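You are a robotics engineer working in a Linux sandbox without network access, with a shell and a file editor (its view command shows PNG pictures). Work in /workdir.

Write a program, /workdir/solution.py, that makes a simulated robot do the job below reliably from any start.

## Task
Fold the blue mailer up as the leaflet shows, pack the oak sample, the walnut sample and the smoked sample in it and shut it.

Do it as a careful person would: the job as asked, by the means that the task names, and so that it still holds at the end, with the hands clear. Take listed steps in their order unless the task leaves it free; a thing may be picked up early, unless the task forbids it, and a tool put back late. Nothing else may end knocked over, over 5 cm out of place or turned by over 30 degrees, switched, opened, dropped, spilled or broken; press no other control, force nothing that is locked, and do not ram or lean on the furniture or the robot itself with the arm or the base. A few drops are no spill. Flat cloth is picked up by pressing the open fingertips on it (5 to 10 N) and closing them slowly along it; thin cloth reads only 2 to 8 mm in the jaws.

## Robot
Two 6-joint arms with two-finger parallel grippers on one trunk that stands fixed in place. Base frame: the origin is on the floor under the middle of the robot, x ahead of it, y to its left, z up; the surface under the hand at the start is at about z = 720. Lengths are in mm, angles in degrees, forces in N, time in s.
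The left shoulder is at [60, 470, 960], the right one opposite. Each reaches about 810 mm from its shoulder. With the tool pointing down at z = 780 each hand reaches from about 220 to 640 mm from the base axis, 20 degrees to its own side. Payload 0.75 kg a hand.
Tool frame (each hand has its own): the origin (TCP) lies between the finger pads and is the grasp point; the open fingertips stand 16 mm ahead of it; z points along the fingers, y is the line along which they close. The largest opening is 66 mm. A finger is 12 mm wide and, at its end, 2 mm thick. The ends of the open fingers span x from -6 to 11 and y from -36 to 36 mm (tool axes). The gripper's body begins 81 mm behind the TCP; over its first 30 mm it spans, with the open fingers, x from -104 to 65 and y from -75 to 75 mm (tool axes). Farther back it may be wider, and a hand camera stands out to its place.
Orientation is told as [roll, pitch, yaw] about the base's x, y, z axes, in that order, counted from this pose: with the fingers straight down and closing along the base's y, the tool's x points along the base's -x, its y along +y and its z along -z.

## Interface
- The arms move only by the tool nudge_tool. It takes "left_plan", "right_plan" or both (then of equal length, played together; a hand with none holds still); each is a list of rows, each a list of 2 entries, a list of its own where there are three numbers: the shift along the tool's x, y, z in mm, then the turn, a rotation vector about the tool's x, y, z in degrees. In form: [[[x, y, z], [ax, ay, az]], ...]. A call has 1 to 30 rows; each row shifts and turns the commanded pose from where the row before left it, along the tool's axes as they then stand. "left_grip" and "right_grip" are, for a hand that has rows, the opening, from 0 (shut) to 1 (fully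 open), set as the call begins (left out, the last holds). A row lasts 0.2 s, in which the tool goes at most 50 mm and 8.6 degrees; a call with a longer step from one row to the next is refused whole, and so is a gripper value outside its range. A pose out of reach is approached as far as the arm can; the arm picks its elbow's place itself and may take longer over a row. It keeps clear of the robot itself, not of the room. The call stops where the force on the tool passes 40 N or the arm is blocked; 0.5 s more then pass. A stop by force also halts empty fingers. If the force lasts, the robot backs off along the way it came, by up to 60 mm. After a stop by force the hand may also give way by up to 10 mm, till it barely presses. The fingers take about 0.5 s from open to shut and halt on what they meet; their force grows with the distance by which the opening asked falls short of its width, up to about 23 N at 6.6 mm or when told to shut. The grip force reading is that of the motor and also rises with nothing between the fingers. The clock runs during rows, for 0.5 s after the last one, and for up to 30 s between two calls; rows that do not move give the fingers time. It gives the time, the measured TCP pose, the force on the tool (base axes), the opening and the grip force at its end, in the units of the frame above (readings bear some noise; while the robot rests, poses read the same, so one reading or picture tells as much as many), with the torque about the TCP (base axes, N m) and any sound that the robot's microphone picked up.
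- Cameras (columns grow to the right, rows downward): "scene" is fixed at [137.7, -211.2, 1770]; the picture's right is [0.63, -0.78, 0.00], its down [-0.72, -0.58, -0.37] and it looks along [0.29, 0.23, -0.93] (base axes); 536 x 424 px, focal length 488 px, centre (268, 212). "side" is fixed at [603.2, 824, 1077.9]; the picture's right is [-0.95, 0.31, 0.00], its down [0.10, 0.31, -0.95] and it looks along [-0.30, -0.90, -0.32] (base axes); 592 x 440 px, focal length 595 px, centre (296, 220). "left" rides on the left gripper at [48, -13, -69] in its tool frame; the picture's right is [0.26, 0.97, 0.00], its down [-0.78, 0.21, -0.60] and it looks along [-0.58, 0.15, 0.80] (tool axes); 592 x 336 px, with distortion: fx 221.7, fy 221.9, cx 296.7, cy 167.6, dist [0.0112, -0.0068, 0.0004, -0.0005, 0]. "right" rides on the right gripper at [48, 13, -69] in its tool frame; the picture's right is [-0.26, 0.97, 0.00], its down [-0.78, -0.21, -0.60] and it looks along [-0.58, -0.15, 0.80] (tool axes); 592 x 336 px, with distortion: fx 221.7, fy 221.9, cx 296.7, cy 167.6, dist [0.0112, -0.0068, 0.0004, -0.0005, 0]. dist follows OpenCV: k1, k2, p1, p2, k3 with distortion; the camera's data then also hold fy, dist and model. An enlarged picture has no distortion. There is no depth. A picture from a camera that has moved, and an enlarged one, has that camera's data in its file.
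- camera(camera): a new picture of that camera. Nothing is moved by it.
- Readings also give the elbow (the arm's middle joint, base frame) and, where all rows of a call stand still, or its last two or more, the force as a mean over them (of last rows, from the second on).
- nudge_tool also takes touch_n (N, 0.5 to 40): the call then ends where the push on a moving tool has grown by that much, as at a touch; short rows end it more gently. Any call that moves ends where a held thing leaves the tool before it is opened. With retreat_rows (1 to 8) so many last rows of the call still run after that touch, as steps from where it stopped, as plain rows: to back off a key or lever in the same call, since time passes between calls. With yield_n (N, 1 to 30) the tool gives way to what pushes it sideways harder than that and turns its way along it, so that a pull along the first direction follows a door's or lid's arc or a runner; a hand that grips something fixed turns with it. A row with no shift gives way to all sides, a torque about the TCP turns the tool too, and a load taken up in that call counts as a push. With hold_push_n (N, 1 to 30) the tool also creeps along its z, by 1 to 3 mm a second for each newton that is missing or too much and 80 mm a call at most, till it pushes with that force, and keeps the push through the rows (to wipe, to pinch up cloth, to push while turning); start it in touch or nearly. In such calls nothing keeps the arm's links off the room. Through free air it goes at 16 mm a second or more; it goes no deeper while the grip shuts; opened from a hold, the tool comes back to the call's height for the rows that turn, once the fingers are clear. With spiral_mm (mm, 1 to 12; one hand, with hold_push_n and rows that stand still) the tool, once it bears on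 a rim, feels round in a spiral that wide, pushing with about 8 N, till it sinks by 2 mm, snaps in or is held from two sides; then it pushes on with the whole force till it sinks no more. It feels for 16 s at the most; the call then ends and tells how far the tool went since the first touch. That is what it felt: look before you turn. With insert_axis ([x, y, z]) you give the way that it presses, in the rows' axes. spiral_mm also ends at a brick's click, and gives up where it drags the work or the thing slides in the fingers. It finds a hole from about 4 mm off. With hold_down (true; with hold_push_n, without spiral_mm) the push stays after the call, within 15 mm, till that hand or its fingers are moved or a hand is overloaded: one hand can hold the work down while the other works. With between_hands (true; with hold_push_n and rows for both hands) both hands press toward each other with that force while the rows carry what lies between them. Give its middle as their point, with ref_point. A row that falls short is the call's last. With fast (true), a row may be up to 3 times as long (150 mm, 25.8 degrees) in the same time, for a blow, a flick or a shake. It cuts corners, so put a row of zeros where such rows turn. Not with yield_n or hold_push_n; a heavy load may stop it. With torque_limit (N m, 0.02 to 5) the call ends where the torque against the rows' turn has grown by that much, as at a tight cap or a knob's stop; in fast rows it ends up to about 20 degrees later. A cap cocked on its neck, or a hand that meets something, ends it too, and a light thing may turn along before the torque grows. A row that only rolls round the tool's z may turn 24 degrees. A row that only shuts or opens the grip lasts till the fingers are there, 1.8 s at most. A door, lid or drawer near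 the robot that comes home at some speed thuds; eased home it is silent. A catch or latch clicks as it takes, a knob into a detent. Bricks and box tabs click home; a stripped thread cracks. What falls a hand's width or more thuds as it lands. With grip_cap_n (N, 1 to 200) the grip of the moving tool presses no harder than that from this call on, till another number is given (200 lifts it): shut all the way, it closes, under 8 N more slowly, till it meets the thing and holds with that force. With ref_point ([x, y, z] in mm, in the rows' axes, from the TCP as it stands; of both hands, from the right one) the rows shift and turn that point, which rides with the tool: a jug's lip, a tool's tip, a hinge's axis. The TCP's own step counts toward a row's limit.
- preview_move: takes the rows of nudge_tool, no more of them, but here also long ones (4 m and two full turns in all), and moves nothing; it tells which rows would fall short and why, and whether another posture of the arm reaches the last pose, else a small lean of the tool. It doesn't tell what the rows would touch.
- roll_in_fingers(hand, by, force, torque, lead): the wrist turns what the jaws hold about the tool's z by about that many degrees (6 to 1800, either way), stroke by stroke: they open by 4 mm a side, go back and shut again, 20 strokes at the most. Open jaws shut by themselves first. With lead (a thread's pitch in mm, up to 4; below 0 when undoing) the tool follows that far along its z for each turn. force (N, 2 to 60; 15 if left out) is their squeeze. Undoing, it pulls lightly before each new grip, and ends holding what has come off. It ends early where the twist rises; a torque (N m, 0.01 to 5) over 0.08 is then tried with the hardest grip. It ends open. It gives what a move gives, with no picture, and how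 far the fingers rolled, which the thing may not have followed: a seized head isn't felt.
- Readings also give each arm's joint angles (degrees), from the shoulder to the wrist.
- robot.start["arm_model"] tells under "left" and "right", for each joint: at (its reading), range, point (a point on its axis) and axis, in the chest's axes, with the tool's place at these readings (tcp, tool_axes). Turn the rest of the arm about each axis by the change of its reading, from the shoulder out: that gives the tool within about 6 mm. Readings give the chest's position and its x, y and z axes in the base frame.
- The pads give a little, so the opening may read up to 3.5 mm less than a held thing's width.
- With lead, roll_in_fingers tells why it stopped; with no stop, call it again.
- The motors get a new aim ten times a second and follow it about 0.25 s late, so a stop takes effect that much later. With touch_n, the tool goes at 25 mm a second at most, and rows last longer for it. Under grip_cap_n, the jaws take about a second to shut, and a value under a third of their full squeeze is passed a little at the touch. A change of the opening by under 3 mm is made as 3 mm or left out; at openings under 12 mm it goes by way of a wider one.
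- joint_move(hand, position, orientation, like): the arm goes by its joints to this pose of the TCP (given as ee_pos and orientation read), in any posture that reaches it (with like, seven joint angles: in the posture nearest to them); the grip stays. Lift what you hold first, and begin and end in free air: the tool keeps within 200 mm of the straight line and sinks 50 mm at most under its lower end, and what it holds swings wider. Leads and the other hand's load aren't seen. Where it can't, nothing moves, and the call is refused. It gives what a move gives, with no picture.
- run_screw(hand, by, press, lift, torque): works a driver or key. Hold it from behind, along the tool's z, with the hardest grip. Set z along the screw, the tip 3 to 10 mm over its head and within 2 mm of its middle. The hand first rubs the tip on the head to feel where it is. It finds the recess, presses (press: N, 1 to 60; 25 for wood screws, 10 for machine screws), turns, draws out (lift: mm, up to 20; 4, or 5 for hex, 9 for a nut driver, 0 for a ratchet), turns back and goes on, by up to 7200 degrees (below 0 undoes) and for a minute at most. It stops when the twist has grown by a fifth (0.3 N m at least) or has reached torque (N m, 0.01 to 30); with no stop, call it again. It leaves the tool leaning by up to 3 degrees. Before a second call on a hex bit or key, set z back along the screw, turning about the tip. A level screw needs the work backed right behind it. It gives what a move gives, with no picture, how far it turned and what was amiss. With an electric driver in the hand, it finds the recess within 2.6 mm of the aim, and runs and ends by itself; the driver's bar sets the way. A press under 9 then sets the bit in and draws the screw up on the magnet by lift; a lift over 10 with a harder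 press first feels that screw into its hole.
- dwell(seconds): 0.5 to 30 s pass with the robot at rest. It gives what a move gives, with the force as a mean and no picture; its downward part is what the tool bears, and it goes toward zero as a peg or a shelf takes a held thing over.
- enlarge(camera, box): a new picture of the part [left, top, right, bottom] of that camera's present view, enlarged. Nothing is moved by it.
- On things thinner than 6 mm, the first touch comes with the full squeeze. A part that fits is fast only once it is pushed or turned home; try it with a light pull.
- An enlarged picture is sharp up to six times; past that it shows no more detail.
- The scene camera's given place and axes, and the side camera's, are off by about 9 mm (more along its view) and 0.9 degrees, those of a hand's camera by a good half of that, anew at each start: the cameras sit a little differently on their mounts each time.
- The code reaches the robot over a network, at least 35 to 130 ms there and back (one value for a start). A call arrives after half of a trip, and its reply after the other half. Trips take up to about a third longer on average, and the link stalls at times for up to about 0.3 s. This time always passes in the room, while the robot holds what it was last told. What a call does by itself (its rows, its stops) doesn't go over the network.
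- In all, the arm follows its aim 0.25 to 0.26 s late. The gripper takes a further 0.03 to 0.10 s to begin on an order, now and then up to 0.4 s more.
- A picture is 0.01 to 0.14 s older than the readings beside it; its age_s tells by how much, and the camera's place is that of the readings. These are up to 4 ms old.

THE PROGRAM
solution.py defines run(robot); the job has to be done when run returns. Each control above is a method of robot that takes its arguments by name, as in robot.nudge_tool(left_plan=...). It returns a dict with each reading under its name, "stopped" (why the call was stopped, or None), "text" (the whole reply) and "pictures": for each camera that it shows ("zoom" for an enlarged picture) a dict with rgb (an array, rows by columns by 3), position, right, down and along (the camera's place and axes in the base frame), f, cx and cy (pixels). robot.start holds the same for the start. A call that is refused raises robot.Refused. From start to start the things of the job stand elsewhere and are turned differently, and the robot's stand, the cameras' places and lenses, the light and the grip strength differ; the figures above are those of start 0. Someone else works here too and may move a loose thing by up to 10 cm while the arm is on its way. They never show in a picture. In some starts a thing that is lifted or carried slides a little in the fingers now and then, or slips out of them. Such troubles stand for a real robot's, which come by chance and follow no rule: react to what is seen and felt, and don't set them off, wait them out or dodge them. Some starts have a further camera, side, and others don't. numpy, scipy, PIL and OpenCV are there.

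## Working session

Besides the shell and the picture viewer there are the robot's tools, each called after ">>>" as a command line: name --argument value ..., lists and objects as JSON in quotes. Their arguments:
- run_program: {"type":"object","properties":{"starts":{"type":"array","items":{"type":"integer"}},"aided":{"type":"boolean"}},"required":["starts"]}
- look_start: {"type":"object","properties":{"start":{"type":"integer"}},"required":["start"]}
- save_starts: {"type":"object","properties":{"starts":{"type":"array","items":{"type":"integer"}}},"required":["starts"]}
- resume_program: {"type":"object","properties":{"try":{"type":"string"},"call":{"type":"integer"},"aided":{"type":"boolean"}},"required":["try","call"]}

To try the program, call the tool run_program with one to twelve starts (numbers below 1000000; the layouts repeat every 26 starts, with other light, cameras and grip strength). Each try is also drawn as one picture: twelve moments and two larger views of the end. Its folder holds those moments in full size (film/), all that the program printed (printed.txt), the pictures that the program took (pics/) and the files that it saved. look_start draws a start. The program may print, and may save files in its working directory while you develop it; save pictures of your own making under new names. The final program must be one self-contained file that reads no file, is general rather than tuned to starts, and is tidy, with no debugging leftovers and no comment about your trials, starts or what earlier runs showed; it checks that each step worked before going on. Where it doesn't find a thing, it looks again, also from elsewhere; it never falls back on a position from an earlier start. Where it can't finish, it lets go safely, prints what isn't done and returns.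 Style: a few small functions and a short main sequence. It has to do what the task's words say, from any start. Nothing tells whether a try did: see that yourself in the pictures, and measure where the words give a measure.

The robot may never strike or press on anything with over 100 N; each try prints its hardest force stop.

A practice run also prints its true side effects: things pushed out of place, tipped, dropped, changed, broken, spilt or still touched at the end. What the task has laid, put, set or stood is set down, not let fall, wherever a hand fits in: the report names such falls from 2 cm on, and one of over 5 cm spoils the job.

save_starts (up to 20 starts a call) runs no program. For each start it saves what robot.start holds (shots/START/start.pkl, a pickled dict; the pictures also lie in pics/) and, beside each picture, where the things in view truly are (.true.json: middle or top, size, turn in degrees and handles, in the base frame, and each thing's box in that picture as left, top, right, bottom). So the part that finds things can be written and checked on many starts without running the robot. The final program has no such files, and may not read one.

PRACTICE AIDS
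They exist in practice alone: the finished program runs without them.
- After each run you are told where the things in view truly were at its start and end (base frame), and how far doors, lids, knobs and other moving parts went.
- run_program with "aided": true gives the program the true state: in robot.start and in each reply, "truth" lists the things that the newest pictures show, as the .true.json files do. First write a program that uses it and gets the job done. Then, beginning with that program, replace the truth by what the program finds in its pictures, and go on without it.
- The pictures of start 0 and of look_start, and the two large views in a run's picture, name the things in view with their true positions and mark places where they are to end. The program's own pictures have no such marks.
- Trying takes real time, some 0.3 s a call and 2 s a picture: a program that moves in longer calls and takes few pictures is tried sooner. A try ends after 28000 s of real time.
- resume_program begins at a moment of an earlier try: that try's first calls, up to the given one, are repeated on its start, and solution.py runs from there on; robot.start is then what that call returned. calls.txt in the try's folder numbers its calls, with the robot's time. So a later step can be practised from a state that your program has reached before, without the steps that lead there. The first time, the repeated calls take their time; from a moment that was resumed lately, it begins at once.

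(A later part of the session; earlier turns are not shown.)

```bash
    set_down(hand, spot @ grip)
    hand.home()


def shift_sample(hands, wood, top, ground):
    choice = choose_grasp(hands, top, ANY_SLANT)
    if choice is None:
        raise Trouble(f"the {wood} sample is out of reach")
    choice[0].attempt(set_aside, *choice[1:], ground)


def clear_the_bench(left, right):
    """Set aside the samples that lie where the blank is to be worked."""
    for _ in range(8):
        left.look()
        tops, views = survey((left, right), list(WOODS))
        ground = Ground(views, left.eyes.mailer.place)
        in_the_way = [wood for wood, top in tops.items() if ground.in_the_way(top)]
        if not in_the_way:
            return
        shift_sample((left, right), in_the_way[0], tops[in_the_way[0]], ground)
    raise Trouble("the samples stay in the way")


def berth(hand, wood):
    """Where a sample's top is to be in the box."""
    across, layer = BERTHS[list(WOODS).index(wood)]
    return hand.eyes.mailer.place @ flat_pose(across, 2.5, 90, CARD + layer * SAMPLE[2])


def stow(hand, top, grip, wood):
    """Carry a sample into the box."""
    pick(hand, top, grip)
    hand.rig.travel({hand.name: hand.eyes.mailer.place @ flat_pose(290 * HANDS[hand.name], -10, 90, CARRYING + 12)
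                     @ grip})
    check_hold(hand)
    set_down(hand, berth(hand, wood) @ grip)


def is_packed(hand, wood):
    """Whether the hand, over the box, sees the sample in its place there."""
    hand.grip(OPENING, 2)
    seen = measure_sample(hand.eyes.view(hand.name), berth(hand, wood), 12)
    hand.go(shift(hand.at(), x=260 - hand.at()[0, 3]), 30)
    return seen is not None and abs(wrap(yaw_of(seen) - yaw_of(berth(hand, wood)), 180)) < 12


def pack(left, right, wood):
    for _ in range(6):
        tops, views = survey((left, right), list(WOODS)[list(WOODS).index(wood):])
        choice = choose_grasp((left, right), tops[wood])
        if choice is None:
            shift_sample((left, right), wood, tops[wood], Ground(views, BENCH))
            continue
        hand, top, grip = choice
        hand.look()
        if hand.attempt(stow, top, grip, wood) and is_packed(hand, wood):
            return
    raise Trouble(f"the {wood} sample does not get into the box")

E
cat > src/h_folding.py <<'E'

# ---------------------------------------------------------------- holding the mailer

def hold_down(hand, spot, force, width):
    """Press the card on the table with the fingertips."""
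    hand.fly(shift(spot, z=90), width)
    hand.go(shift(spot, z=9), 30)
    hand.settle()
    hand.go(spot, 3)
    hand.press((0, 0, -force))


def let_up(hand):
    hand.back_off(30, 100)
    hand.home()


def bring_to(hand, station, force, within=7):
    """Slide the mailer to a station with the hand that holds it, pressing down with the given force."""
    eyes, arm, down = hand.eyes, hand.arm, np.array([0.0, 0, -force])
    for _ in range(5):
        distance, angle = gap(eyes.mailer.place, station)
        if distance < within and angle < 2.5:
            return
        hand.rig.press(hand.name, down)
        hold, goal = inverse(arm.tip()) @ eyes.mailer.place, station @ inverse(eyes.mailer.place) @ arm.aim()
        lead = 0.5 * force * unit((goal - arm.aim())[:3, 3]) * (distance > 25)
        hand.rig.move({hand.name: [between(arm.aim(), goal, 0.1), goal]}, 8, pushes={hand.name: down + lead})
        hand.rig.press(hand.name, down)
        slid = arm.tip() @ hold
        eyes.mailer.place = flat_pose(*slid[:2, 3], yaw_of(slid))
        hand.other.look()
    if gap(eyes.mailer.place, station)[0] > 2 * within:
        raise Trouble("the mailer does not slide to its place")


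def pinch_wall(hand, way_in, width, station, force):
    """Take the front wall between the fingers, bring the box to a station and press it down there."""
    hand.fly(way_in[0], width)
    hand.go(way_in[1:-1])
    hand.settle()
    hand.go(way_in[-1], 8)
    hand.grip(0, 5)
    bring_to(hand, station, 0, 9)
    hand.press((0, 0, -force))


def unpinch_wall(hand, way_in):
    hand.press(STILL)
    hand.grip(24, 3)
    hand.go(way_in[-2::-1])
    hand.home()


UPRIGHT_PINCH = [aimed((150, -60, 130), 18, 0, -180), aimed((56, -51.5, 90), 18, 0, -180),
                 aimed((46, -51.5, 36), 18, 0, -180)]
LEANING_PINCH = [aimed(spot, 37) for spot in ((176, -61.5, 99), (76, -51.5, 89), (59, -51.5, 75), (46, -51.5, 49))]


def hold_front(hand):
    pinch_wall(hand, UPRIGHT_PINCH, 40, BENCH, 10)
    hand.folds["front"] = 90.0
    hand.other.look()


def release_front(hand):
    unpinch_wall(hand, UPRIGHT_PINCH)


# ---------------------------------------------------------------- the front and back walls

def feel_table(hand, touch):
    """How much higher than reckoned the table is at a pose that should just touch it."""
    hand.go(shift(touch, z=7))
    hand.go(touch, 3)
    hand.press((0, 0, -5))
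    height = (hand.at() - touch)[2, 3]
    hand.go(shift(touch, z=8), 4, STILL)
    return np.clip(height, -4, 4)


def catch_edge(hand, panel, point, out, twist, tilt, push, lift, top):
    """Give a crease its first set: the edge sticks to a finger that pushes against it, and is lifted.

    The finger ends just over the table under the edge. Gives the point of the edge that it took.
    """
    def at(spot, angle=0):
        return finger(swung(panel, spot, angle), out, twist, 10, tilt, OPENING)

    outward, edge = heading(out), np.array([*point, 0.35])
    hand.fly(at(edge + 10 * outward + (0, 0, 70)), OPENING)
    edge[2] += feel_table(hand, at(edge + 10 * outward)) + 0.3
    hand.go(at(edge + 4 * outward + (0, 0, 7)), 6)
    hand.settle(0.8)
    hand.go(at(edge + 4 * outward), 3)
    hand.go(at(edge), 1, -push * outward)

    def grab(angle):
        return swung(panel, edge - push * outward + (0, 0, lift * min(angle / 10, 1)), angle) - swung(panel, edge, angle)

    hand.sweep(lambda angle: at(edge, angle), 0, top, 4, grab, 7)
    hand.sweep(lambda angle: at(edge, angle), top, 15, 5, lambda angle: -0.8 * push * outward * (angle - 15) / (top - 15))
    hand.go([at(edge + 14 * outward, 15), at(edge + 14 * outward + (0, 0, 1.8))], 5)
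    hand.go(at(edge - 5 * outward + (0, 0, 1.8)), 4)
    return edge


def arc_push(side, force):
    """The push that folds the front (side -1) or the back (side 1) wall, which grows downward past upright."""
    return lambda angle: (0, -side * force * sin(angle), force * cos(angle) - np.interp(angle, (130, 152), (0, 6)))


def lift_back(hand, failures):
    edge = catch_edge(hand, "back", (92, 200.8), 71, -19, 20, 4 + failures, 1.2 + 0.3 * failures, 40)

    def under(angle):
        deeper = min(angle, 60) / 6
        return finger(swung("back", edge + (deeper - 2, -7 - deeper, 0), angle), 71, -19, 10, 20 + angle / 10, OPENING)

    hand.sweep(under, 1, 92, 10, arc_push(1, 1.6))
    hand.wait()
    hand.sweep(under, 92, 35)
    hand.go([shift(under(35), 70, 0, 10), shift(under(35), 100, -100, 40)])


def lift_front(hand, failures):
    edge = catch_edge(hand, "front", (28 + 3 * failures, -112.8), -90, 0, 24, 9 + failures % 2, 3.5, 33)

    def under(angle):
        deeper = min(angle, 60) / 6
        return finger(swung("front", edge + (1.5 * deeper, 5 + deeper, -1), angle), -90, 0, 10, 24 + deeper, OPENING)

    hand.sweep(under, 2, 105, 10, arc_push(-1, 3))
    hand.wait()
    hand.sweep(under, 105, 45)
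    hand.go(shift(under(45), 30, -4, 70))


def crease_front(hand, failures):
    """Fold the front wall far over, so that it springs back to upright."""
    def behind(angle):
        return finger(swung("front", (25, -98.8, -0.7), angle), -90, 0, 10, 15, 40)

    start, top = min(hand.folds["front"] - 30, 55), 152 + 2 * failures
    entry = shift(behind(start), y=-8)
    hand.fly(shift(entry, 20, 0, 70), 40)
    hand.go([shift(entry, z=45), entry], 15)
    hand.sweep(behind, start, 128, 10, arc_push(-1, 3))
    hand.sweep(behind, 128, top, 0.8, arc_push(-1, 3), 6)
    hand.wait(6)
    hand.sweep(behind, top, 66)
    hand.go(shift(behind(66), 30, 0, 70))


def behind_wing(angle, width=50, across=95, radius=128, lean=10):
    """A finger behind the back wall or what hangs on it."""
    return finger(swung("back", (across, 51.5 + radius, -1), angle), 90, 0, lean,
                  np.interp(across, (70, 95), (10, 25)), width)


def push_back(hand, top, seconds):
    """Fold the back wall by a finger behind the wing."""
    start = min(hand.folds["back"] - 12, 62)
    hand.fly(shift(behind_wing(start), x=80), 50)
    hand.go(behind_wing(start), 10)
    hand.sweep(behind_wing, start, top, 12, lambda angle: (0, -1.5 * sin(angle), 1.5 * cos(angle)))
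    hand.wait(seconds)
    hand.sweep(behind_wing, top, 58, 12)
    hand.go(shift(behind_wing(58), x=80))


def crease_back(hand, failures):
    """Fold the back wall far over, so that it springs back to upright."""
    def shut(angle, *place):
        return behind_wing(angle, 0, *place)

    if hand.folds["back"] < 68:
        push_back(hand, 130, 3)
    top, push = 153 + 2 * failures, arc_push(1, 3)
    hand.fly(shift(shut(55), x=80), 0)
    hand.go(shut(55), 15)
    hand.sweep(shut, 55, 132, 15, lambda angle: 0.5 * np.array(arc_push(1, 3)(min(angle, 130))))
    hand.go([shut(132, 70, 110, 20), shut(132, 62, 48, 25)], 8, [0.5 * np.array(push(130)), push(130)])
    hand.sweep(lambda angle: shut(angle, 62, 48, 25), 132, top, 0.8, push, 6)
    hand.insist(push(top), 14)
    hand.wait(6)
    hand.go([shut(132, 62, 48, 25), shut(130, 70, 110, 20), shut(130)], 8, STILL)
    hand.sweep(shut, 130, 70)
    hand.go(shift(shut(70), x=80))


def right_back(hand, failures):
    push_back(hand, 98 + 8 * failures, 1)


def fetch_blank(left, right):
    """Slide the blank to where its far edge is in reach."""
    hand = left if left.eyes.mailer.place[1, 3] > -30 else right
    hand.look()
    hold_down(hand, aimed((0, 40, 5.5), 30), 6, 60)
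    hand.other.look()
    bring_to(hand, NEAR, 6)
    let_up(hand)


def raise_walls(left, right):
    right.look()
    hold_down(left, aimed((0, -20, 5), 30), 12, 60)
    right.look()
    right.fold(lift_back, {"back": 45}, 28)
    bring_to(left, BENCH, 6)
    let_up(left)
    right.look()
    hold_down(left, aimed((10, 26, 5.5), 36), 18, 36)
    right.look()
    right.fold(lift_front, {"front": 58}, 40, 5)
    let_up(left)


def crease_walls(left, right):
    hold_down(left, aimed((185, 0, 5), 30), 14, 60)
    right.look()
    right.fold(crease_front, {"front": 90, "left front ear": -20, "right front ear": -20}, 84)
    right.fold(crease_back, {"back": 88, "left back ear": -15, "right back ear": -15}, 83)
    let_up(left)


# ---------------------------------------------------------------- ears and side walls

def swing_flap(hand, pose_at, push_at, start, top, most):
    """Fold an ear or a wing far in with the shut fingers, so that it springs back to square."""
    hand.fly(shift(pose_at(start), 100, 0, 50), 0)
    hand.go([shift(pose_at(start), 55, 0, 10), pose_at(start)], 15)
    hand.sweep(pose_at, start, top, 6, push_at)
    hand.insist(push_at(top), most)
    hand.wait()
    hand.sweep(pose_at, top, 70)
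    hand.go(shift(pose_at(70), 80, 0, 15), 15)


def fold_ear(hand, wall):
    ear, side = f"right {wall} ear", 1 if wall == "back" else -1

    def behind(angle):
        twist = np.interp(angle, (-30, 60, 150), (5, -22, -35)) if side > 0 else np.interp(angle, (0, 150), (-10, 2))
        return aimed(carry(hand.frame(ear, {ear: angle}), (117, side * 67.5, -5)), 45, twist, twist)

    def swing_ear(hand, failures):
        swing_flap(hand, behind, lambda angle: 1.5 * hand.frame(ear, {ear: angle})[:3, 2], -50, 153 + 3 * failures,
                   1.5 + 2 * failures)

    hand.fold(swing_ear, {f"{hand.name} {wall} ear": 88, wall: hand.folds[wall]}, 72)


def fold_ears(left, right):
    for hand in (right, left):
        hand.other.look()
        hold_front(hand.other)
        fold_ear(hand, "front")
        fold_ear(hand, "back")
        if hand is right:
            release_front(left)


def raise_side(hand, failures):
    """While the other hand lifts the mailer a little, get a finger under the side flap, and stand the flap up."""
    def under(angle, off=-2):
        lean, depth = np.interp(angle, (0, 90), (35, 25)), np.interp(angle, (0, 30, 70), (9, 10, 20))
        spot = swung("right outer", (215, -12, 0), angle) + (off - depth * sin(lean), 0, -depth * cos(lean))
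        return finger(spot, 0, -90, lean, 0, OPENING)

    holder, held = hand.other, hand.other.arm.aim()
    hand.fly(shift(under(5, 18), z=80), OPENING)
    holder.press(STILL)
    hand.rig.move({holder.name: shift(held, z=20 + 4 * failures)}, 4)
    hand.go(shift(under(5, 18), z=8))
    hand.settle()
    hand.go([under(5, 18), under(5)], 4)
    hand.go(under(9), 4, (-1, 0, 1))
    hand.rig.move({holder.name: held}, 4)
    holder.press((0, 0, -10))
    hand.sweep(under, 9, 90, 10, lambda angle: (-1.5, 0, 1.2 * cos(angle)))
    hand.wait(2)
    hand.sweep(lambda angle: under(angle, 0), 90, 42)
    hand.go([shift(under(42, 0), 30, 0, 20), aimed((240, -20, 150), 5)])


def astride(across, height, width, lean=0):
    """The open hand over a side wall, with its inner finger's tip at a point."""
    return finger((across, -6, height), 180, 90, -lean, -12, width)


def roll_side(hand):
    """Push the side wall upright and roll its inner half over the ears, till the hand is astride the wall."""
    def rolled(angle):
        return astride(85 - 38 * sin(angle) + 4 * cos(angle), 63 + 38 * cos(angle) + 4 * sin(angle), 60, 12)

    hand.fly(astride(215, 150, 60, 5), 60)
    hand.go(astride(210, 60, 60, 12))
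    hand.go([astride(*spot, 60, 12) for spot in ((165, 78), (140, 95), (110, 105), (94, 103))], 8, (-1, 0, 0))
    hand.go([rolled(angle) for angle in (15, 30, 45, 60, 75)], 6, (-1.5, 0, -2))
    release_front(hand.other)
    hand.go([rolled(90), astride(43, 48, 60, 8), astride(42, 35, 60)], 4, (0, 0, -2))


def latch_side(hand):
    """Squeeze the two halves of the wall together and slide down them, till the tab is in its slot."""
    for width, height in ((48, 36), (38, 27), (28, 19), (20, 14)):
        hand.go(astride(90 - width, height, width), 4, STILL, width)
    hand.go(astride(85, 14, 0), 2, width=0)
    hand.grip(0, 3)
    hand.grip(0, grip_cap_n=7)
    hand.go(astride(85, 4, 0), 1, (0, 0, -8))
    hand.press(STILL)
    hand.grip(62, grip_cap_n=200)
    hand.go([astride(40, 14, 62), astride(40, 90, 62)], 10)
    hand.go(astride(190, 120, 62), 30)


def close_side(hand):
    roll_side(hand)
    latch_side(hand)


def fold_side(hand):
    """With the other hand on the front wall, make one side wall; that hand ends clear."""
    outer, top, inner = (f"{hand.name} {panel}" for panel in ("outer", "top", "inner"))
    for _ in range(3):
        hand.fold(right_back, {"back": 87}, 83)
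        hand.fold(raise_side, {outer: 48}, 25)
        hand.rig.heard = ""
        hand.attempt(close_side)
        if hand.other.arm.width < 10:
            release_front(hand.other)
        if "click" in hand.rig.heard:
            hand.folds.update({outer: 90, top: 88, inner: 92, "front": 90, "back": 89,
                               f"{hand.name} front ear": 90, f"{hand.name} back ear": 90})
            hand.look()
            return
        hand.look({outer: 60, top: 55, inner: 55}, 40)
        hold_front(hand.other)
    raise Trouble(f"the {hand.name} wall's tab does not catch")


def fold_sides(left, right):
    fold_side(left)
    hold_front(left)
    fold_side(right)


# ---------------------------------------------------------------- the lid

def bend_tuck(hand, failures):
    """Take the tuck flap by its end from the side and roll it over."""
    def pinched(angle):
        return hand.frame("tuck", {"tuck": angle}) @ pose((54, 248, 1.5), [(0, 0, -1), (1, 0, 0), (0, -1, 0)])

    start, top = hand.folds["tuck"], 140 + 4 * failures
    hand.fly(aimed((260, 0, 190), 15))
    hand.fly(shift(pinched(start), 110, 0, 30), 44)
    hand.go([shift(pinched(start), 70, 0, 8), pinched(start)], 15)
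    hand.settle()
    hand.grip(0, 5)
    hand.sweep(pinched, start, top)
    hand.wait()
    hand.sweep(pinched, top, 72)
    hand.grip(20)
    hand.go([shift(pinched(72), 40), shift(pinched(72), 130, 0, 30)], 15)
    hand.fly(aimed((260, 0, 170), 25))


def swing_wing(hand, failures):
    def frame(angle):
        give = np.interp(angle, (-20, 10, 55, 90, 130), (0, 11, 11, 4, -3))
        return hand.frame("right wing", {"right wing": angle, "lid": hand.folds["lid"] + give})

    def behind(angle):
        twist = np.interp(angle, (-30, 60, 150), (15, 0, -20))
        return aimed(carry(frame(angle), (np.interp(angle, (40, 110), (120, 115)), 159.4, -5)), 65, twist, twist)

    swing_flap(hand, behind, lambda angle: np.interp(angle, (-20, 10), (0, 3)) * frame(angle)[:3, 2], -40,
               153 + 3 * failures, 8)


def bend_flaps(left, right):
    right.look()
    right.fold(bend_tuck, {"tuck": 65, "lid": 0}, 52)
    for hand in (right, left):
        pinch_wall(hand.other, LEANING_PINCH, 26, CLOSING, 8)
        hand.look()
        hand.fold(swing_wing, {f"{hand.name} wing": 90, "lid": 0}, 84)
        unpinch_wall(hand.other, LEANING_PINCH)
        hand.look()


def crease_lid(hand, failures):
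    """Push the lid over, with the tuck flap still outside, so that it stays half shut."""
    def behind(angle):
        return finger(carry(hand.frame("lid", {"lid": angle}), (20, 192, -2)), 90, 0,
                      np.interp(angle, (0, 60), (12, 0)), np.interp(angle, (0, 80), (25, 18)))

    start, top = hand.folds["lid"] - 14, 76 + 4 * failures
    hand.fly(aimed((200, 80, 170), 25), 0)
    hand.go(behind(start))
    hand.sweep(behind, start, top, 5, lambda angle: (0, -2 * cos(angle), -2 * sin(angle) - 1), 6)
    hand.wait()
    hand.sweep(behind, top, 30, 6)
    hand.go([shift(behind(30), 10, 10, 40), aimed((200, 40, 190), 20)])


def round_corner(hand, lid, tuck, width=None, lean=0):
    """The hand over the corner between lid and tuck flap, with a fingertip on each, and the opening for that.

    With a width given, only the finger on the lid keeps to its place.
    """
    folds = {"lid": lid, "tuck": tuck}
    front = carry(hand.frame("tuck", folds), (22, 212 + np.interp(tuck, (65, 122), (36, 27)), 0))
    rear = carry(hand.frame("lid", folds), (22, 190, 0))
    if width is not None:
        return finger(rear, 90, 0, -lean, 18, width), width
    _, along, up = rear - front
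    return finger(front, -90, 0, np.degrees(np.arctan2(up, along)), 18, np.hypot(up, along)), np.hypot(up, along)


def tuck_in(hand, failures):
    """Squeeze the tuck flap under the lid, lead it in behind the front wall and press the lid home."""
    lid, tuck, tight = hand.folds["lid"], hand.folds["tuck"], 132
    start, width = round_corner(hand, lid, tuck - 4)
    hand.fly(aimed((200, 0, 190), 20), width)
    hand.go([shift(start, z=50), shift(start, z=8)])
    hand.settle()
    hand.go(start, 3)
    for share in (0.25, 0.5, 0.75, 1):
        squeezed, width = round_corner(hand, lid + (43 - 3 * failures - lid) * min(2 * share, 1),
                                       tuck + (tight - tuck) * share)
        hand.go(squeezed, 3, width=width)
        hand.grip(width, 1)
    hand.go([round_corner(hand, angle, tight)[0] for angle in (50, 57, 64)], 3)
    for angle, width in ((66, 38), (70, 50)):
        hand.go(round_corner(hand, angle, 100, width, np.interp(angle, (64, 90), (30, 5)))[0], 3, width=width)
    path = [round_corner(hand, angle, 100, 50, np.interp(angle, (64, 90), (30, 5)))[0] for angle in (75, 82, 90)]
    hand.go(path, 3, (0, 0, -3))
    hand.press((0, 0, -10))
    hand.wait()
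    hand.press(STILL)
    hand.go(shift(path[-1], z=20), 2)
    hand.go([shift(path[-1], z=90), aimed((200, 0, 170), 15)])


def shut_lid(left, right):
    wall_top = finger((86, -12, 63.5), 0, 90, 40)
    left.fly(shift(wall_top, 90, 0, 50), 0)
    left.go(shift(wall_top, 6, 0, 10))
    left.settle()
    left.go([shift(wall_top, z=4), wall_top], 3)
    left.press((0, 0, -18))
    right.look()
    right.fold(crease_lid, {"lid": 45, "tuck": right.folds["tuck"]}, 33)
    right.fold(tuck_in, {"lid": 90, "tuck": 88}, 85)
    left.back_off(60, 110)
    left.home()
    right.look({"lid": 90})
    if right.folds["lid"] < 85:
        raise Trouble("the lid has come open again")

E
cat > src/i_main.py <<'E'

# ---------------------------------------------------------------- the job

STEPS = [
    ("finding the blank", calibrate),
    ("making room", clear_the_bench),
    ("fetching the blank", fetch_blank),
    ("raising the front and back walls", raise_walls),
    ("creasing them", crease_walls),
    ("folding the ears in", fold_ears),
    ("making the side walls", fold_sides),
    *((f"packing the {wood} sample", partial(pack, wood=wood)) for wood in WOODS),
    ("bending the tuck flap and the wings", bend_flaps),
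    ("shutting the lid", shut_lid),
]


def run(robot):
    eyes = Eyes(Rig(robot))
    left, right = Hand("left", eyes), Hand("right", eyes)
    left.other, right.other = right, left
    for number, (_, step) in enumerate(STEPS):
        try:
            step(left, right)
        except (Trouble, robot.Refused) as trouble:
            for hand in (right, left):
                with suppress(Trouble, robot.Refused):
                    hand.withdraw()
            print(f"Stopped, because {trouble}. Not done:", "; ".join(name for name, _ in STEPS[number:]))
            return
    print("The mailer is folded, packed and shut.")
E
python3 - <<'E'
s=open('/workdir/src/a_geometry.py').read()
s=s.replace('''import cv2
''','''from contextlib import suppress
from functools import partial

import cv2
''').replace("from scipy.spatial.transform","from scipy.spatial import cKDTree\nfrom scipy.spatial.transform")
open('/workdir/src/a_geometry.py','w').write(s)
E
cat src/*.py > /tmp/all.py; python3 -m pyflakes /tmp/all.py; python3 /tmp/all.py; wc -l /tmp/all.py; awk 'length>120' /tmp/all.py
```

```text
1784 /tmp/all.py
        return swung(panel, edge - push * outward + (0, 0, lift * min(angle / 10, 1)), angle) - swung(panel, edge, angle)
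    hand.sweep(lambda angle: at(edge, angle), top, 15, 5, lambda angle: -0.8 * push * outward * (angle - 15) / (top - 15))
python3.13: No module named pyflakes
```

```bash
cd /workdir; wc -l src/*.py; ls src dev
```

```text
  104 src/a_geometry.py
  238 src/b_arms.py
   94 src/c_card.py
  330 src/d_vision.py
   98 src/e_eyes.py
  232 src/f_moves.py
  192 src/g_samples.py
  465 src/h_folding.py
   31 src/i_main.py
 1784 total
dev:
a.png
an.py
b.png
base.py
build.sh
common.py
dry.py
e1.py
e10.py
e11.py
e12.py
e13.py
e14.py
e15.py
e16.py
e17.py
e18.py
e19.py
e2.py
e20.py
e21.py
e22.py
e23.py
e24.py
e25.py
e26.py
e3.py
e4.py
e5.py
e6.py
e7.py
e8.py
e9.py
geo.py
hook.py
kin.py
lay.py
log.sh
m0.png
m1.png
m2.png
mont.py
pnp.py
reach.py
rect.py
s1.py
s2.py
show.py
src_old
t1.py
tq.py
tq2.py

src:
a_geometry.py
b_arms.py
c_card.py
d_vision.py
e_eyes.py
f_moves.py
g_samples.py
h_folding.py
i_main.py
```

```bash
cd /workdir; cat src/a_*.py src/b_*.py src/c_*.py
```

```text
"""Fold the blue mailer as its leaflet shows, pack the three wood samples and shut it.

Lengths are in mm, angles in degrees, poses are 4 x 4 matrices. The mailer's frame lies on
the table under the middle of its floor: u to the right, v toward the lid, w up.
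"""
from contextlib import suppress
from functools import partial

import cv2
import numpy as np
from scipy import ndimage
from scipy.optimize import least_squares, linear_sum_assignment
from scipy.spatial import cKDTree
from scipy.spatial.transform import Rotation

TABLE = 720.0
CARD = 3.0
HANDS = {"left": -1, "right": 1}


class Trouble(Exception):
    """A step that did not work."""


class Slip(Trouble):
    """The robot stopped because what lay between its fingers gave way."""


# ---------------------------------------------------------------- geometry

def unit(vector):
    vector = np.asarray(vector, float)
    return vector / np.linalg.norm(vector)


def turn(vector):
    """The rotation matrix of a rotation vector in degrees."""
    return cv2.Rodrigues(np.radians(np.asarray(vector, float)))[0]


def turn_vector(matrix):
    return np.degrees(Rotation.from_matrix(matrix[:3, :3]).as_rotvec())


def pose(position=(0, 0, 0), rotation=np.eye(3)):
    matrix = np.eye(4)
    matrix[:3, :3], matrix[:3, 3] = rotation, position
    return matrix


def flat_pose(x, y, yaw, z=TABLE):
    return pose((x, y, z), turn((0, 0, yaw)))


def yaw_of(matrix):
    return np.degrees(np.arctan2(matrix[1, 0], matrix[0, 0]))


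def hinge(point, axis, angle):
    rotation = turn(np.asarray(axis) * angle)
    return pose(point - rotation @ point, rotation)


def inverse(matrix):
    return np.linalg.inv(matrix)


def carry(matrix, points):
    return np.asarray(points, float) @ matrix[:3, :3].T + matrix[:3, 3]


def between(a, b, share):
    swing = turn_vector(a[:3, :3].T @ b[:3, :3])
    return pose(a[:3, 3] + (b[:3, 3] - a[:3, 3]) * share, a[:3, :3] @ turn(swing * share))


def gap(a, b):
    """Distance and angle between two poses."""
    return np.linalg.norm(a[:3, 3] - b[:3, 3]), np.linalg.norm(turn_vector(a[:3, :3].T @ b[:3, :3]))


def wrap(angle, period=360):
    return (angle + period / 2) % period - period / 2


def heading(angle):
    return turn((0, 0, angle))[:, 0]


def shift(matrix, x=0.0, y=0.0, z=0.0):
    return pose((x, y, z)) @ matrix


def block(xs, ys, zs):
    return np.array([(x, y, z) for x in xs for y in ys for z in zs], float)


def inside(outline, points):
    """Which points of a plane lie within an outline."""
    a, b = outline[:, None], np.roll(outline, -1, axis=0)[:, None]
    spans = (a[..., 1] > points[:, 1]) != (b[..., 1] > points[:, 1])
    crossing = a[..., 0] + (points[:, 1] - a[..., 1]) * (b - a)[..., 0] / ((b - a)[..., 1] + 1e-9)
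    return (spans & (crossing > points[:, 0])).sum(axis=0) % 2 == 1


# ---------------------------------------------------------------- the arms

TIP = pose((2.5, 0, 16))                                # middle of the fingertips' edge, from the TCP
JOINTS = [0, 1, 3, 4, 5, 6]                             # the readings that are real joints
FRICTION = np.array([0.25, 0.68, 0.42, 0.2, 0.25, 0.2])  # how far each joint trails its command
SOFTNESS = np.array([0.85, 0.29, 0.4, 2.5, 0.95, 3.5])   # how far each joint gives, degrees per N m
PACE = np.array([3.6, 3.6, 4.5, 7, 7, 7])                # degrees a row, for one joint alone
OPENING = 66.0


class Arm:
    """One arm's model. Poses are those of the fingertips as they truly stand."""

    def __init__(self, name, start):
        model, chest = start["arm_model"][name], np.array(start["chest position"])
        self.name = name
        self.rest = np.array(model["at"])[JOINTS]
        self.limits = np.array(model["range"])[JOINTS]
        self.points = np.array(model["point"])[JOINTS] + chest
        self.axes = [unit(axis) for axis in np.array(model["axis"])[JOINTS]]
        tool_axes = Rotation.from_matrix(np.array(model["tool_axes"]).T).as_matrix()
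        self.tool = pose(model["tcp"] + chest, tool_axes)
        self.offset = np.zeros(6)                       # true minus read joint angles
        self.lag = np.array([FRICTION, -FRICTION])      # read minus commanded, going down and going up
        self.read(start)
        self.mount = inverse(self.chain(self.joints)[0]) @ camera_pose(start["pictures"][name])
        self.adopt()

    def chain(self, joints):
        """The TCP's pose and the joints' points and axes."""
        motion, points, axes = np.eye(4), [], []
        for point, axis, angle in zip(self.points, self.axes, joints - self.rest):
            points.append(carry(motion, point))
            axes.append(motion[:3, :3] @ axis)
            motion = motion @ hinge(point, axis, angle)
        return motion @ self.tool, np.array(points), np.array(axes)

    def solve(self, target, joints):
        """The joint angles near the given ones that put the TCP at the target, or None."""
        joints = np.array(joints, float)
        for _ in range(40):
            now, points, axes = self.chain(joints)
            error = np.r_[target[:3, 3] - now[:3, 3], turn_vector(target[:3, :3] @ now[:3, :3].T)]
            if np.abs(error).max() < 0.01:
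                return joints
            jacobian = np.vstack([np.radians(np.cross(axes, now[:3, 3] - points).T), axes.T])
            step = np.linalg.solve(jacobian.T @ jacobian + 1e-4 * np.eye(6), jacobian.T @ error)
            joints += step * min(1, 15 / np.abs(step).max())
        return None

    def joints_for(self, tip, near):
        joints = self.solve(tip @ inverse(TIP), near + self.offset)
        if joints is None:
            return None
        joints -= self.offset
        inside = (joints > self.limits[:, 0] + 2) & (joints < self.limits[:, 1] - 2)
        return joints if inside.all() and joints[2] > 18 else None

    def posture(self, tip):
        """The joint angles that put the fingertips there with the wrist bent its usual way, or None."""
        for roll in (-90, 0, 90):
            joints = self.solve(tip @ inverse(TIP), self.rest * (1, 1, 1, 0, 1, 0) + (0, 0, 0, 0, 0, roll))
            if joints is not None:
                if joints[4] < 0:
                    joints = joints * (1, 1, 1, 1, -1, 1) + (0, 0, 0, 180, 0, 180)
                joints = self.joints_for(tip, wrap(joints) - self.offset)
            if joints is not None:
                return joints
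        return None

    def read(self, reply):
        angles = reply[self.name + "_orientation"]
        rotation = Rotation.from_euler("xyz", angles, degrees=True).as_matrix() @ np.diag([-1, 1, -1])
        coarse = np.array(reply[self.name + "_joint angles"])[JOINTS]
        fine = self.solve(pose(reply[self.name + "_ee_pos"], rotation), coarse)
        self.joints = coarse if fine is None or np.abs(fine - coarse).max() > 0.3 else fine
        self.width = reply[self.name + "_width"]
        self.force = np.array(reply[self.name + "_contact_force"])

    def adopt(self):
        """Take the place where the arm stands as its goal and its command."""
        self.goal, self.command = self.joints.copy(), self.joints.copy()
        self.drive, self.trim, self.push = np.zeros(6), np.zeros(6), np.zeros(3)

    def tip(self, joints=None):
        return self.chain((self.joints if joints is None else joints) + self.offset)[0] @ TIP

    def aim(self):
        return self.tip(self.goal)

    def levers(self, joints):
        tool, points, axes = self.chain(joints)
        return np.cross(axes, (tool @ TIP)[:3, 3] - points)

    def step_to(self, joints, push):
        """The step that brings the joints there, leading each by what friction and the wanted push hold back."""
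        self.drive = np.clip(self.drive + (joints - self.goal) / 0.06, -1, 1)
        self.trim *= np.exp(-np.abs(joints - self.goal))
        share = (self.drive + 1) / 2
        command = joints + self.trim - (self.lag[0] * (1 - share) + self.lag[1] * share)
        command += SOFTNESS * (self.levers(joints) @ push) / 1000
        step = inverse(self.chain(self.command)[0]) @ self.chain(command)[0]
        self.goal, self.command, self.push = joints, command, push
        return step

    def learn(self):
        """Learn the joints' friction from what they, at rest in free air, miss of their goal."""
        for joint in np.flatnonzero(np.abs(self.drive) == 1):
            self.lag[int(self.drive[joint] > 0), joint] -= 0.15 * np.clip(self.goal - self.joints, -1, 1)[joint]

    def resync(self):
        """If the arm, at rest in free air, stands far off its goal, its command is not what it was taken for."""
        if np.abs(self.goal - self.joints).max() > 1.5:
            self.command = self.command + self.joints - self.goal
            self.goal = self.joints.copy()

    def correct(self):
        """Drive on the joints that are to blame for the fingertips' error."""
        levers = np.radians(np.linalg.norm(self.levers(self.joints), axis=1))
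        miss = np.clip(self.goal - self.joints, -1, 1)
        for joint in np.flatnonzero(np.abs(miss) * levers > 0.5):
            if miss[joint] * self.drive[joint] > 0.99 * abs(miss[joint]):
                self.trim[joint] += 0.7 * miss[joint]
            else:
                self.drive[joint], self.trim[joint] = np.sign(miss[joint]), 0


class Rig:
    """The robot: moves its fingertips along paths and takes pictures."""

    def __init__(self, robot):
        self.robot = robot
        self.arms = {name: Arm(name, robot.start) for name in HANDS}
        self.heard = ""

    def send(self, steps, grips, **options):
        """Play the hands' steps together, as rows that are short enough."""
        rows = {name: [] for name in steps}
        for together in zip(*steps.values()):
            parts = int(np.max([np.divide(gap(np.eye(4), step), (49, 8.4)) for step in together])) + 1
            for name, step in zip(steps, together):
                marks = [between(np.eye(4), step, part / parts) for part in range(parts + 1)]
                rows[name] += [[row[:3, 3].tolist(), turn_vector(row).tolist()]
                               for row in inverse(marks[:-1]) @ marks[1:]]
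        for first in range(0, max(map(len, rows.values())), 30):
            arguments = {name + "_plan": own[first:first + 30] for name, own in rows.items()}
            arguments.update({name + "_grip": width / OPENING for name, width in grips.items()})
            self.take(self.robot.nudge_tool(**arguments, **options))

    def take(self, reply):
        self.heard += reply["text"]
        for arm in self.arms.values():
            arm.read(reply)
        if reply["stopped"]:
            for arm in self.arms.values():
                arm.adopt()
            raise (Slip if "left the tool" in reply["stopped"] else Trouble)(reply["stopped"])

    def move(self, paths, speed=20.0, grips=None, pushes=None):
        """Take each hand through its poses, all hands in step; speed is in mm a row.

        pushes gives, for a hand, the force (N, base axes) that it is to put on the work at each pose.
        """
        paths = {name: np.reshape(path, (-1, 4, 4)) for name, path in paths.items()}
        pushes = {name: np.reshape((pushes or {}).get(name, arm.push), (-1, 3)) for name, arm in self.arms.items()}
        tracks = {name: [(self.arms[name].goal, self.arms[name].push)] for name in paths}
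        last = {name: arm.aim() for name, arm in self.arms.items()}
        for index in range(max(len(path) for path in paths.values())):
            goals = {name: path[min(index, len(path) - 1)] for name, path in paths.items()}
            gaps = np.array([gap(last[name], goals[name]) for name in paths])
            count = int(np.ceil(max(gaps[:, 0].max() / speed, gaps[:, 1].max() / min(5, speed / 2), 0.5)))
            for name, track in tracks.items():
                forces = np.linspace(track[-1][1], pushes[name][min(index, len(pushes[name]) - 1)], count + 1)
                for step in range(1, count + 1):
                    joints = self.arms[name].joints_for(between(last[name], goals[name], step / count), track[-1][0])
                    if joints is None:
                        raise Trouble(f"the {name} hand cannot reach {goals[name][:3, 3].round()}")
                    track.append((joints, forces[step]))
            last |= goals
        try:
            self.send({name: [self.arms[name].step_to(*step) for step in track[1:]]
                       for name, track in tracks.items()}, grips or {})
        except Slip:
            self.move(last, speed, grips, {name: push[-1] for name, push in pushes.items()})

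    def travel(self, tips, grips=None):
        """Take hands through free air by their joints."""
        goals = {name: self.arms[name].posture(tip) for name, tip in tips.items()}
        if any(goal is None for goal in goals.values()):
            raise Trouble("a hand cannot reach its place")
        count = int(max(np.abs((goal - self.arms[name].goal) / PACE).sum() for name, goal in goals.items())) + 2
        self.send({name: [self.arms[name].step_to(joints, np.zeros(3))
                          for joints in np.linspace(self.arms[name].goal, goal, count)[1:]]
                   for name, goal in goals.items()}, grips or {})

    def press(self, name, force):
        """From now on the hand pushes with this force (N, base axes) on what it touches."""
        arm = self.arms[name]
        self.move({name: [arm.aim()] * 2}, pushes={name: [(arm.push + force) / 2, force]})

    def insist(self, name, way, most):
        """Push harder along a way, with `most` N at the most, till the fingertips are at their goal."""
        arm = self.arms[name]
        give = np.radians(SOFTNESS) @ (arm.levers(arm.goal) @ way) ** 2 / 1000
        for _ in range(5):
            short, spare = (arm.aim() - arm.tip())[:3, 3] @ way, most - arm.push @ way
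            if short < 0.8 or spare < 0.1:
                break
            self.press(name, arm.push + way * min(short / give, spare))

    def grip(self, widths, rows=3, **options):
        self.send({name: [np.eye(4)] * rows for name in widths}, widths, **options)

    def settle(self, *names, within=1.2):
        """Bring hands that are in free air exactly to their goals."""
        for name in names:
            self.arms[name].learn()
        for _ in range(5):
            off = [self.arms[name] for name in names if gap(self.arms[name].tip(), self.arms[name].aim())[0] > within]
            if not off:
                return
            for arm in off:
                arm.correct()
            self.send({arm.name: [arm.step_to(arm.goal, arm.push)] for arm in off}, {})

    def picture(self, camera, box=None):
        if box is None:
            reply = self.robot.camera(camera=camera)
        else:
            reply = self.robot.enlarge(camera=camera, box=[float(edge) for edge in box])
        return next(iter(reply["pictures"].values()))


def camera_pose(picture):
    axes = np.column_stack([picture["right"], picture["down"], picture["along"]])
    return pose(picture["position"], Rotation.from_matrix(axes).as_matrix())


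# ---------------------------------------------------------------- the mailer's shape

def across(half):
    """A whole outline from its right half."""
    return half + [(-u, v) for u, v in half[::-1]]


def lengthwise(half):
    """A whole outline from its far half."""
    return [(u, -v) for u, v in half] + half[::-1]


def cut_panels():
    """name: (parent, a point of the crease, the way the panel lies from it, outline), all in the flat blank."""
    ear = [(85, 54.5), (128.7, 54.5), (132.3, 58), (132.3, 94.5), (107, 108.5), (85, 110.3)]
    wing = [(77, 115), (86.5, 116.5), (104, 126), (117, 139.6), (129.3, 157), (129.3, 188), (77, 206)]
    panels = {
        "floor": (None, (0, 0), (0, 1), across([(88.2, -51.5), (88.2, 51.5)])),
        "front": ("floor", (0, -51.5), (0, -1), across([(4, -103), (10.7, -112.8), (85, -112.8), (85, -51.5)])),
        "back": ("floor", (0, 51.5), (0, 1), across([(85, 51.5), (85, 112.4)])),
        "lid": ("back", (0, 112.4), (0, 1), across([(77, 112.4), (77, 212)])),
        "tuck": ("lid", (0, 212), (0, 1), across([(72.5, 212), (72.5, 249), (70, 259), (62.5, 266.5), (52.5, 269)])),
    }
    for hand, side in HANDS.items():
        for name, parent, crease, outline in (
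                ("front ear", "front", 85, [(u, -v) for u, v in ear[::-1]]),
                ("back ear", "back", 85, ear),
                ("wing", "lid", 77, wing),
                ("outer", "floor", 88.2, lengthwise([(88.2, 52), (149.3, 53)])),
                ("top", hand + " outer", 149.3, lengthwise([(149.3, 49.3), (156.1, 49)])),
                ("inner", hand + " top", 156.1, lengthwise([(156.1, 49), (215, 46)]))):
            panels[f"{hand} {name}"] = (parent, (side * crease, 0), (side, 0),
                                        [(side * u, v) for u, v in outline][::side])
    return {name: (parent, np.array([*point, CARD / 2]), np.array([*way, 0.0]), np.array(outline, float))
            for name, (parent, point, way, outline) in panels.items()}


PANELS = cut_panels()


def rim_samples(name, spacing=4.0):
    """Points round a panel's outline, their outward normals, and which of them lie on a cut edge."""
    outline, points, normals = PANELS[name][3], [], []
    for a, b in zip(outline, np.roll(outline, -1, axis=0)):
        count, way = int(np.linalg.norm(b - a) // spacing), unit(b - a)
        points += [(*(a + (b - a) * (step + 0.5) / count), 0) for step in range(count)]
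        normals += [(way[1], -way[0], 0)] * count
    beyond = (np.array(points) + np.array(normals))[:, :2]
    joined = np.any([inside(outline, beyond) for *_, outline in PANELS.values()], axis=0)
    return np.array(points), np.array(normals), ~joined


RIMS = {name: rim_samples(name) for name in PANELS}


def hanging_on(name, apart=()):
    """A panel and all that swing with it, but for those that hang on the panels named apart."""
    children = [child for child, (parent, *_) in PANELS.items() if parent == name and child not in apart]
    return [name] + [panel for child in children for panel in hanging_on(child, apart)]


class Mailer:
    """Where the mailer stands and how far each crease is folded."""

    def __init__(self, place, folds=None):
        self.place = place
        self.folds = dict.fromkeys(list(PANELS)[1:], 0.0) | (folds or {})

    def bent(self, folds):
        return Mailer(self.place, self.folds | folds)

    def frames(self):
        """For each panel, the matrix that takes points of the flat blank to the base frame."""
        frames = {"floor": self.place}
        for name, angle in self.folds.items():
            parent, point, way, _ = PANELS[name]
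            frames[name] = frames[parent] @ hinge(point, (way[1], -way[0], 0), angle)
        return frames

    def covers(self, eye, points):
        """How far from the eye each ray through a point first meets card, as a share of the way to the point."""
        nearest = np.full(len(points), np.inf)
        for name, frame in self.frames().items():
            start, ends = carry(inverse(frame), eye), carry(inverse(frame), points)
            share = ((CARD if start[2] > CARD / 2 else 0) - start[2]) / (ends[:, 2] - start[2] + 1e-9)
            hits = inside(PANELS[name][3], (start + share[:, None] * (ends - start))[:, :2])
            nearest = np.where(hits & (share > 0), np.minimum(nearest, share), nearest)
        return nearest

    def corners(self):
        """Each panel's outline in the base frame."""
        return [carry(frame, np.insert(PANELS[name][3], 2, CARD, axis=1)) for name, frame in self.frames().items()]
```

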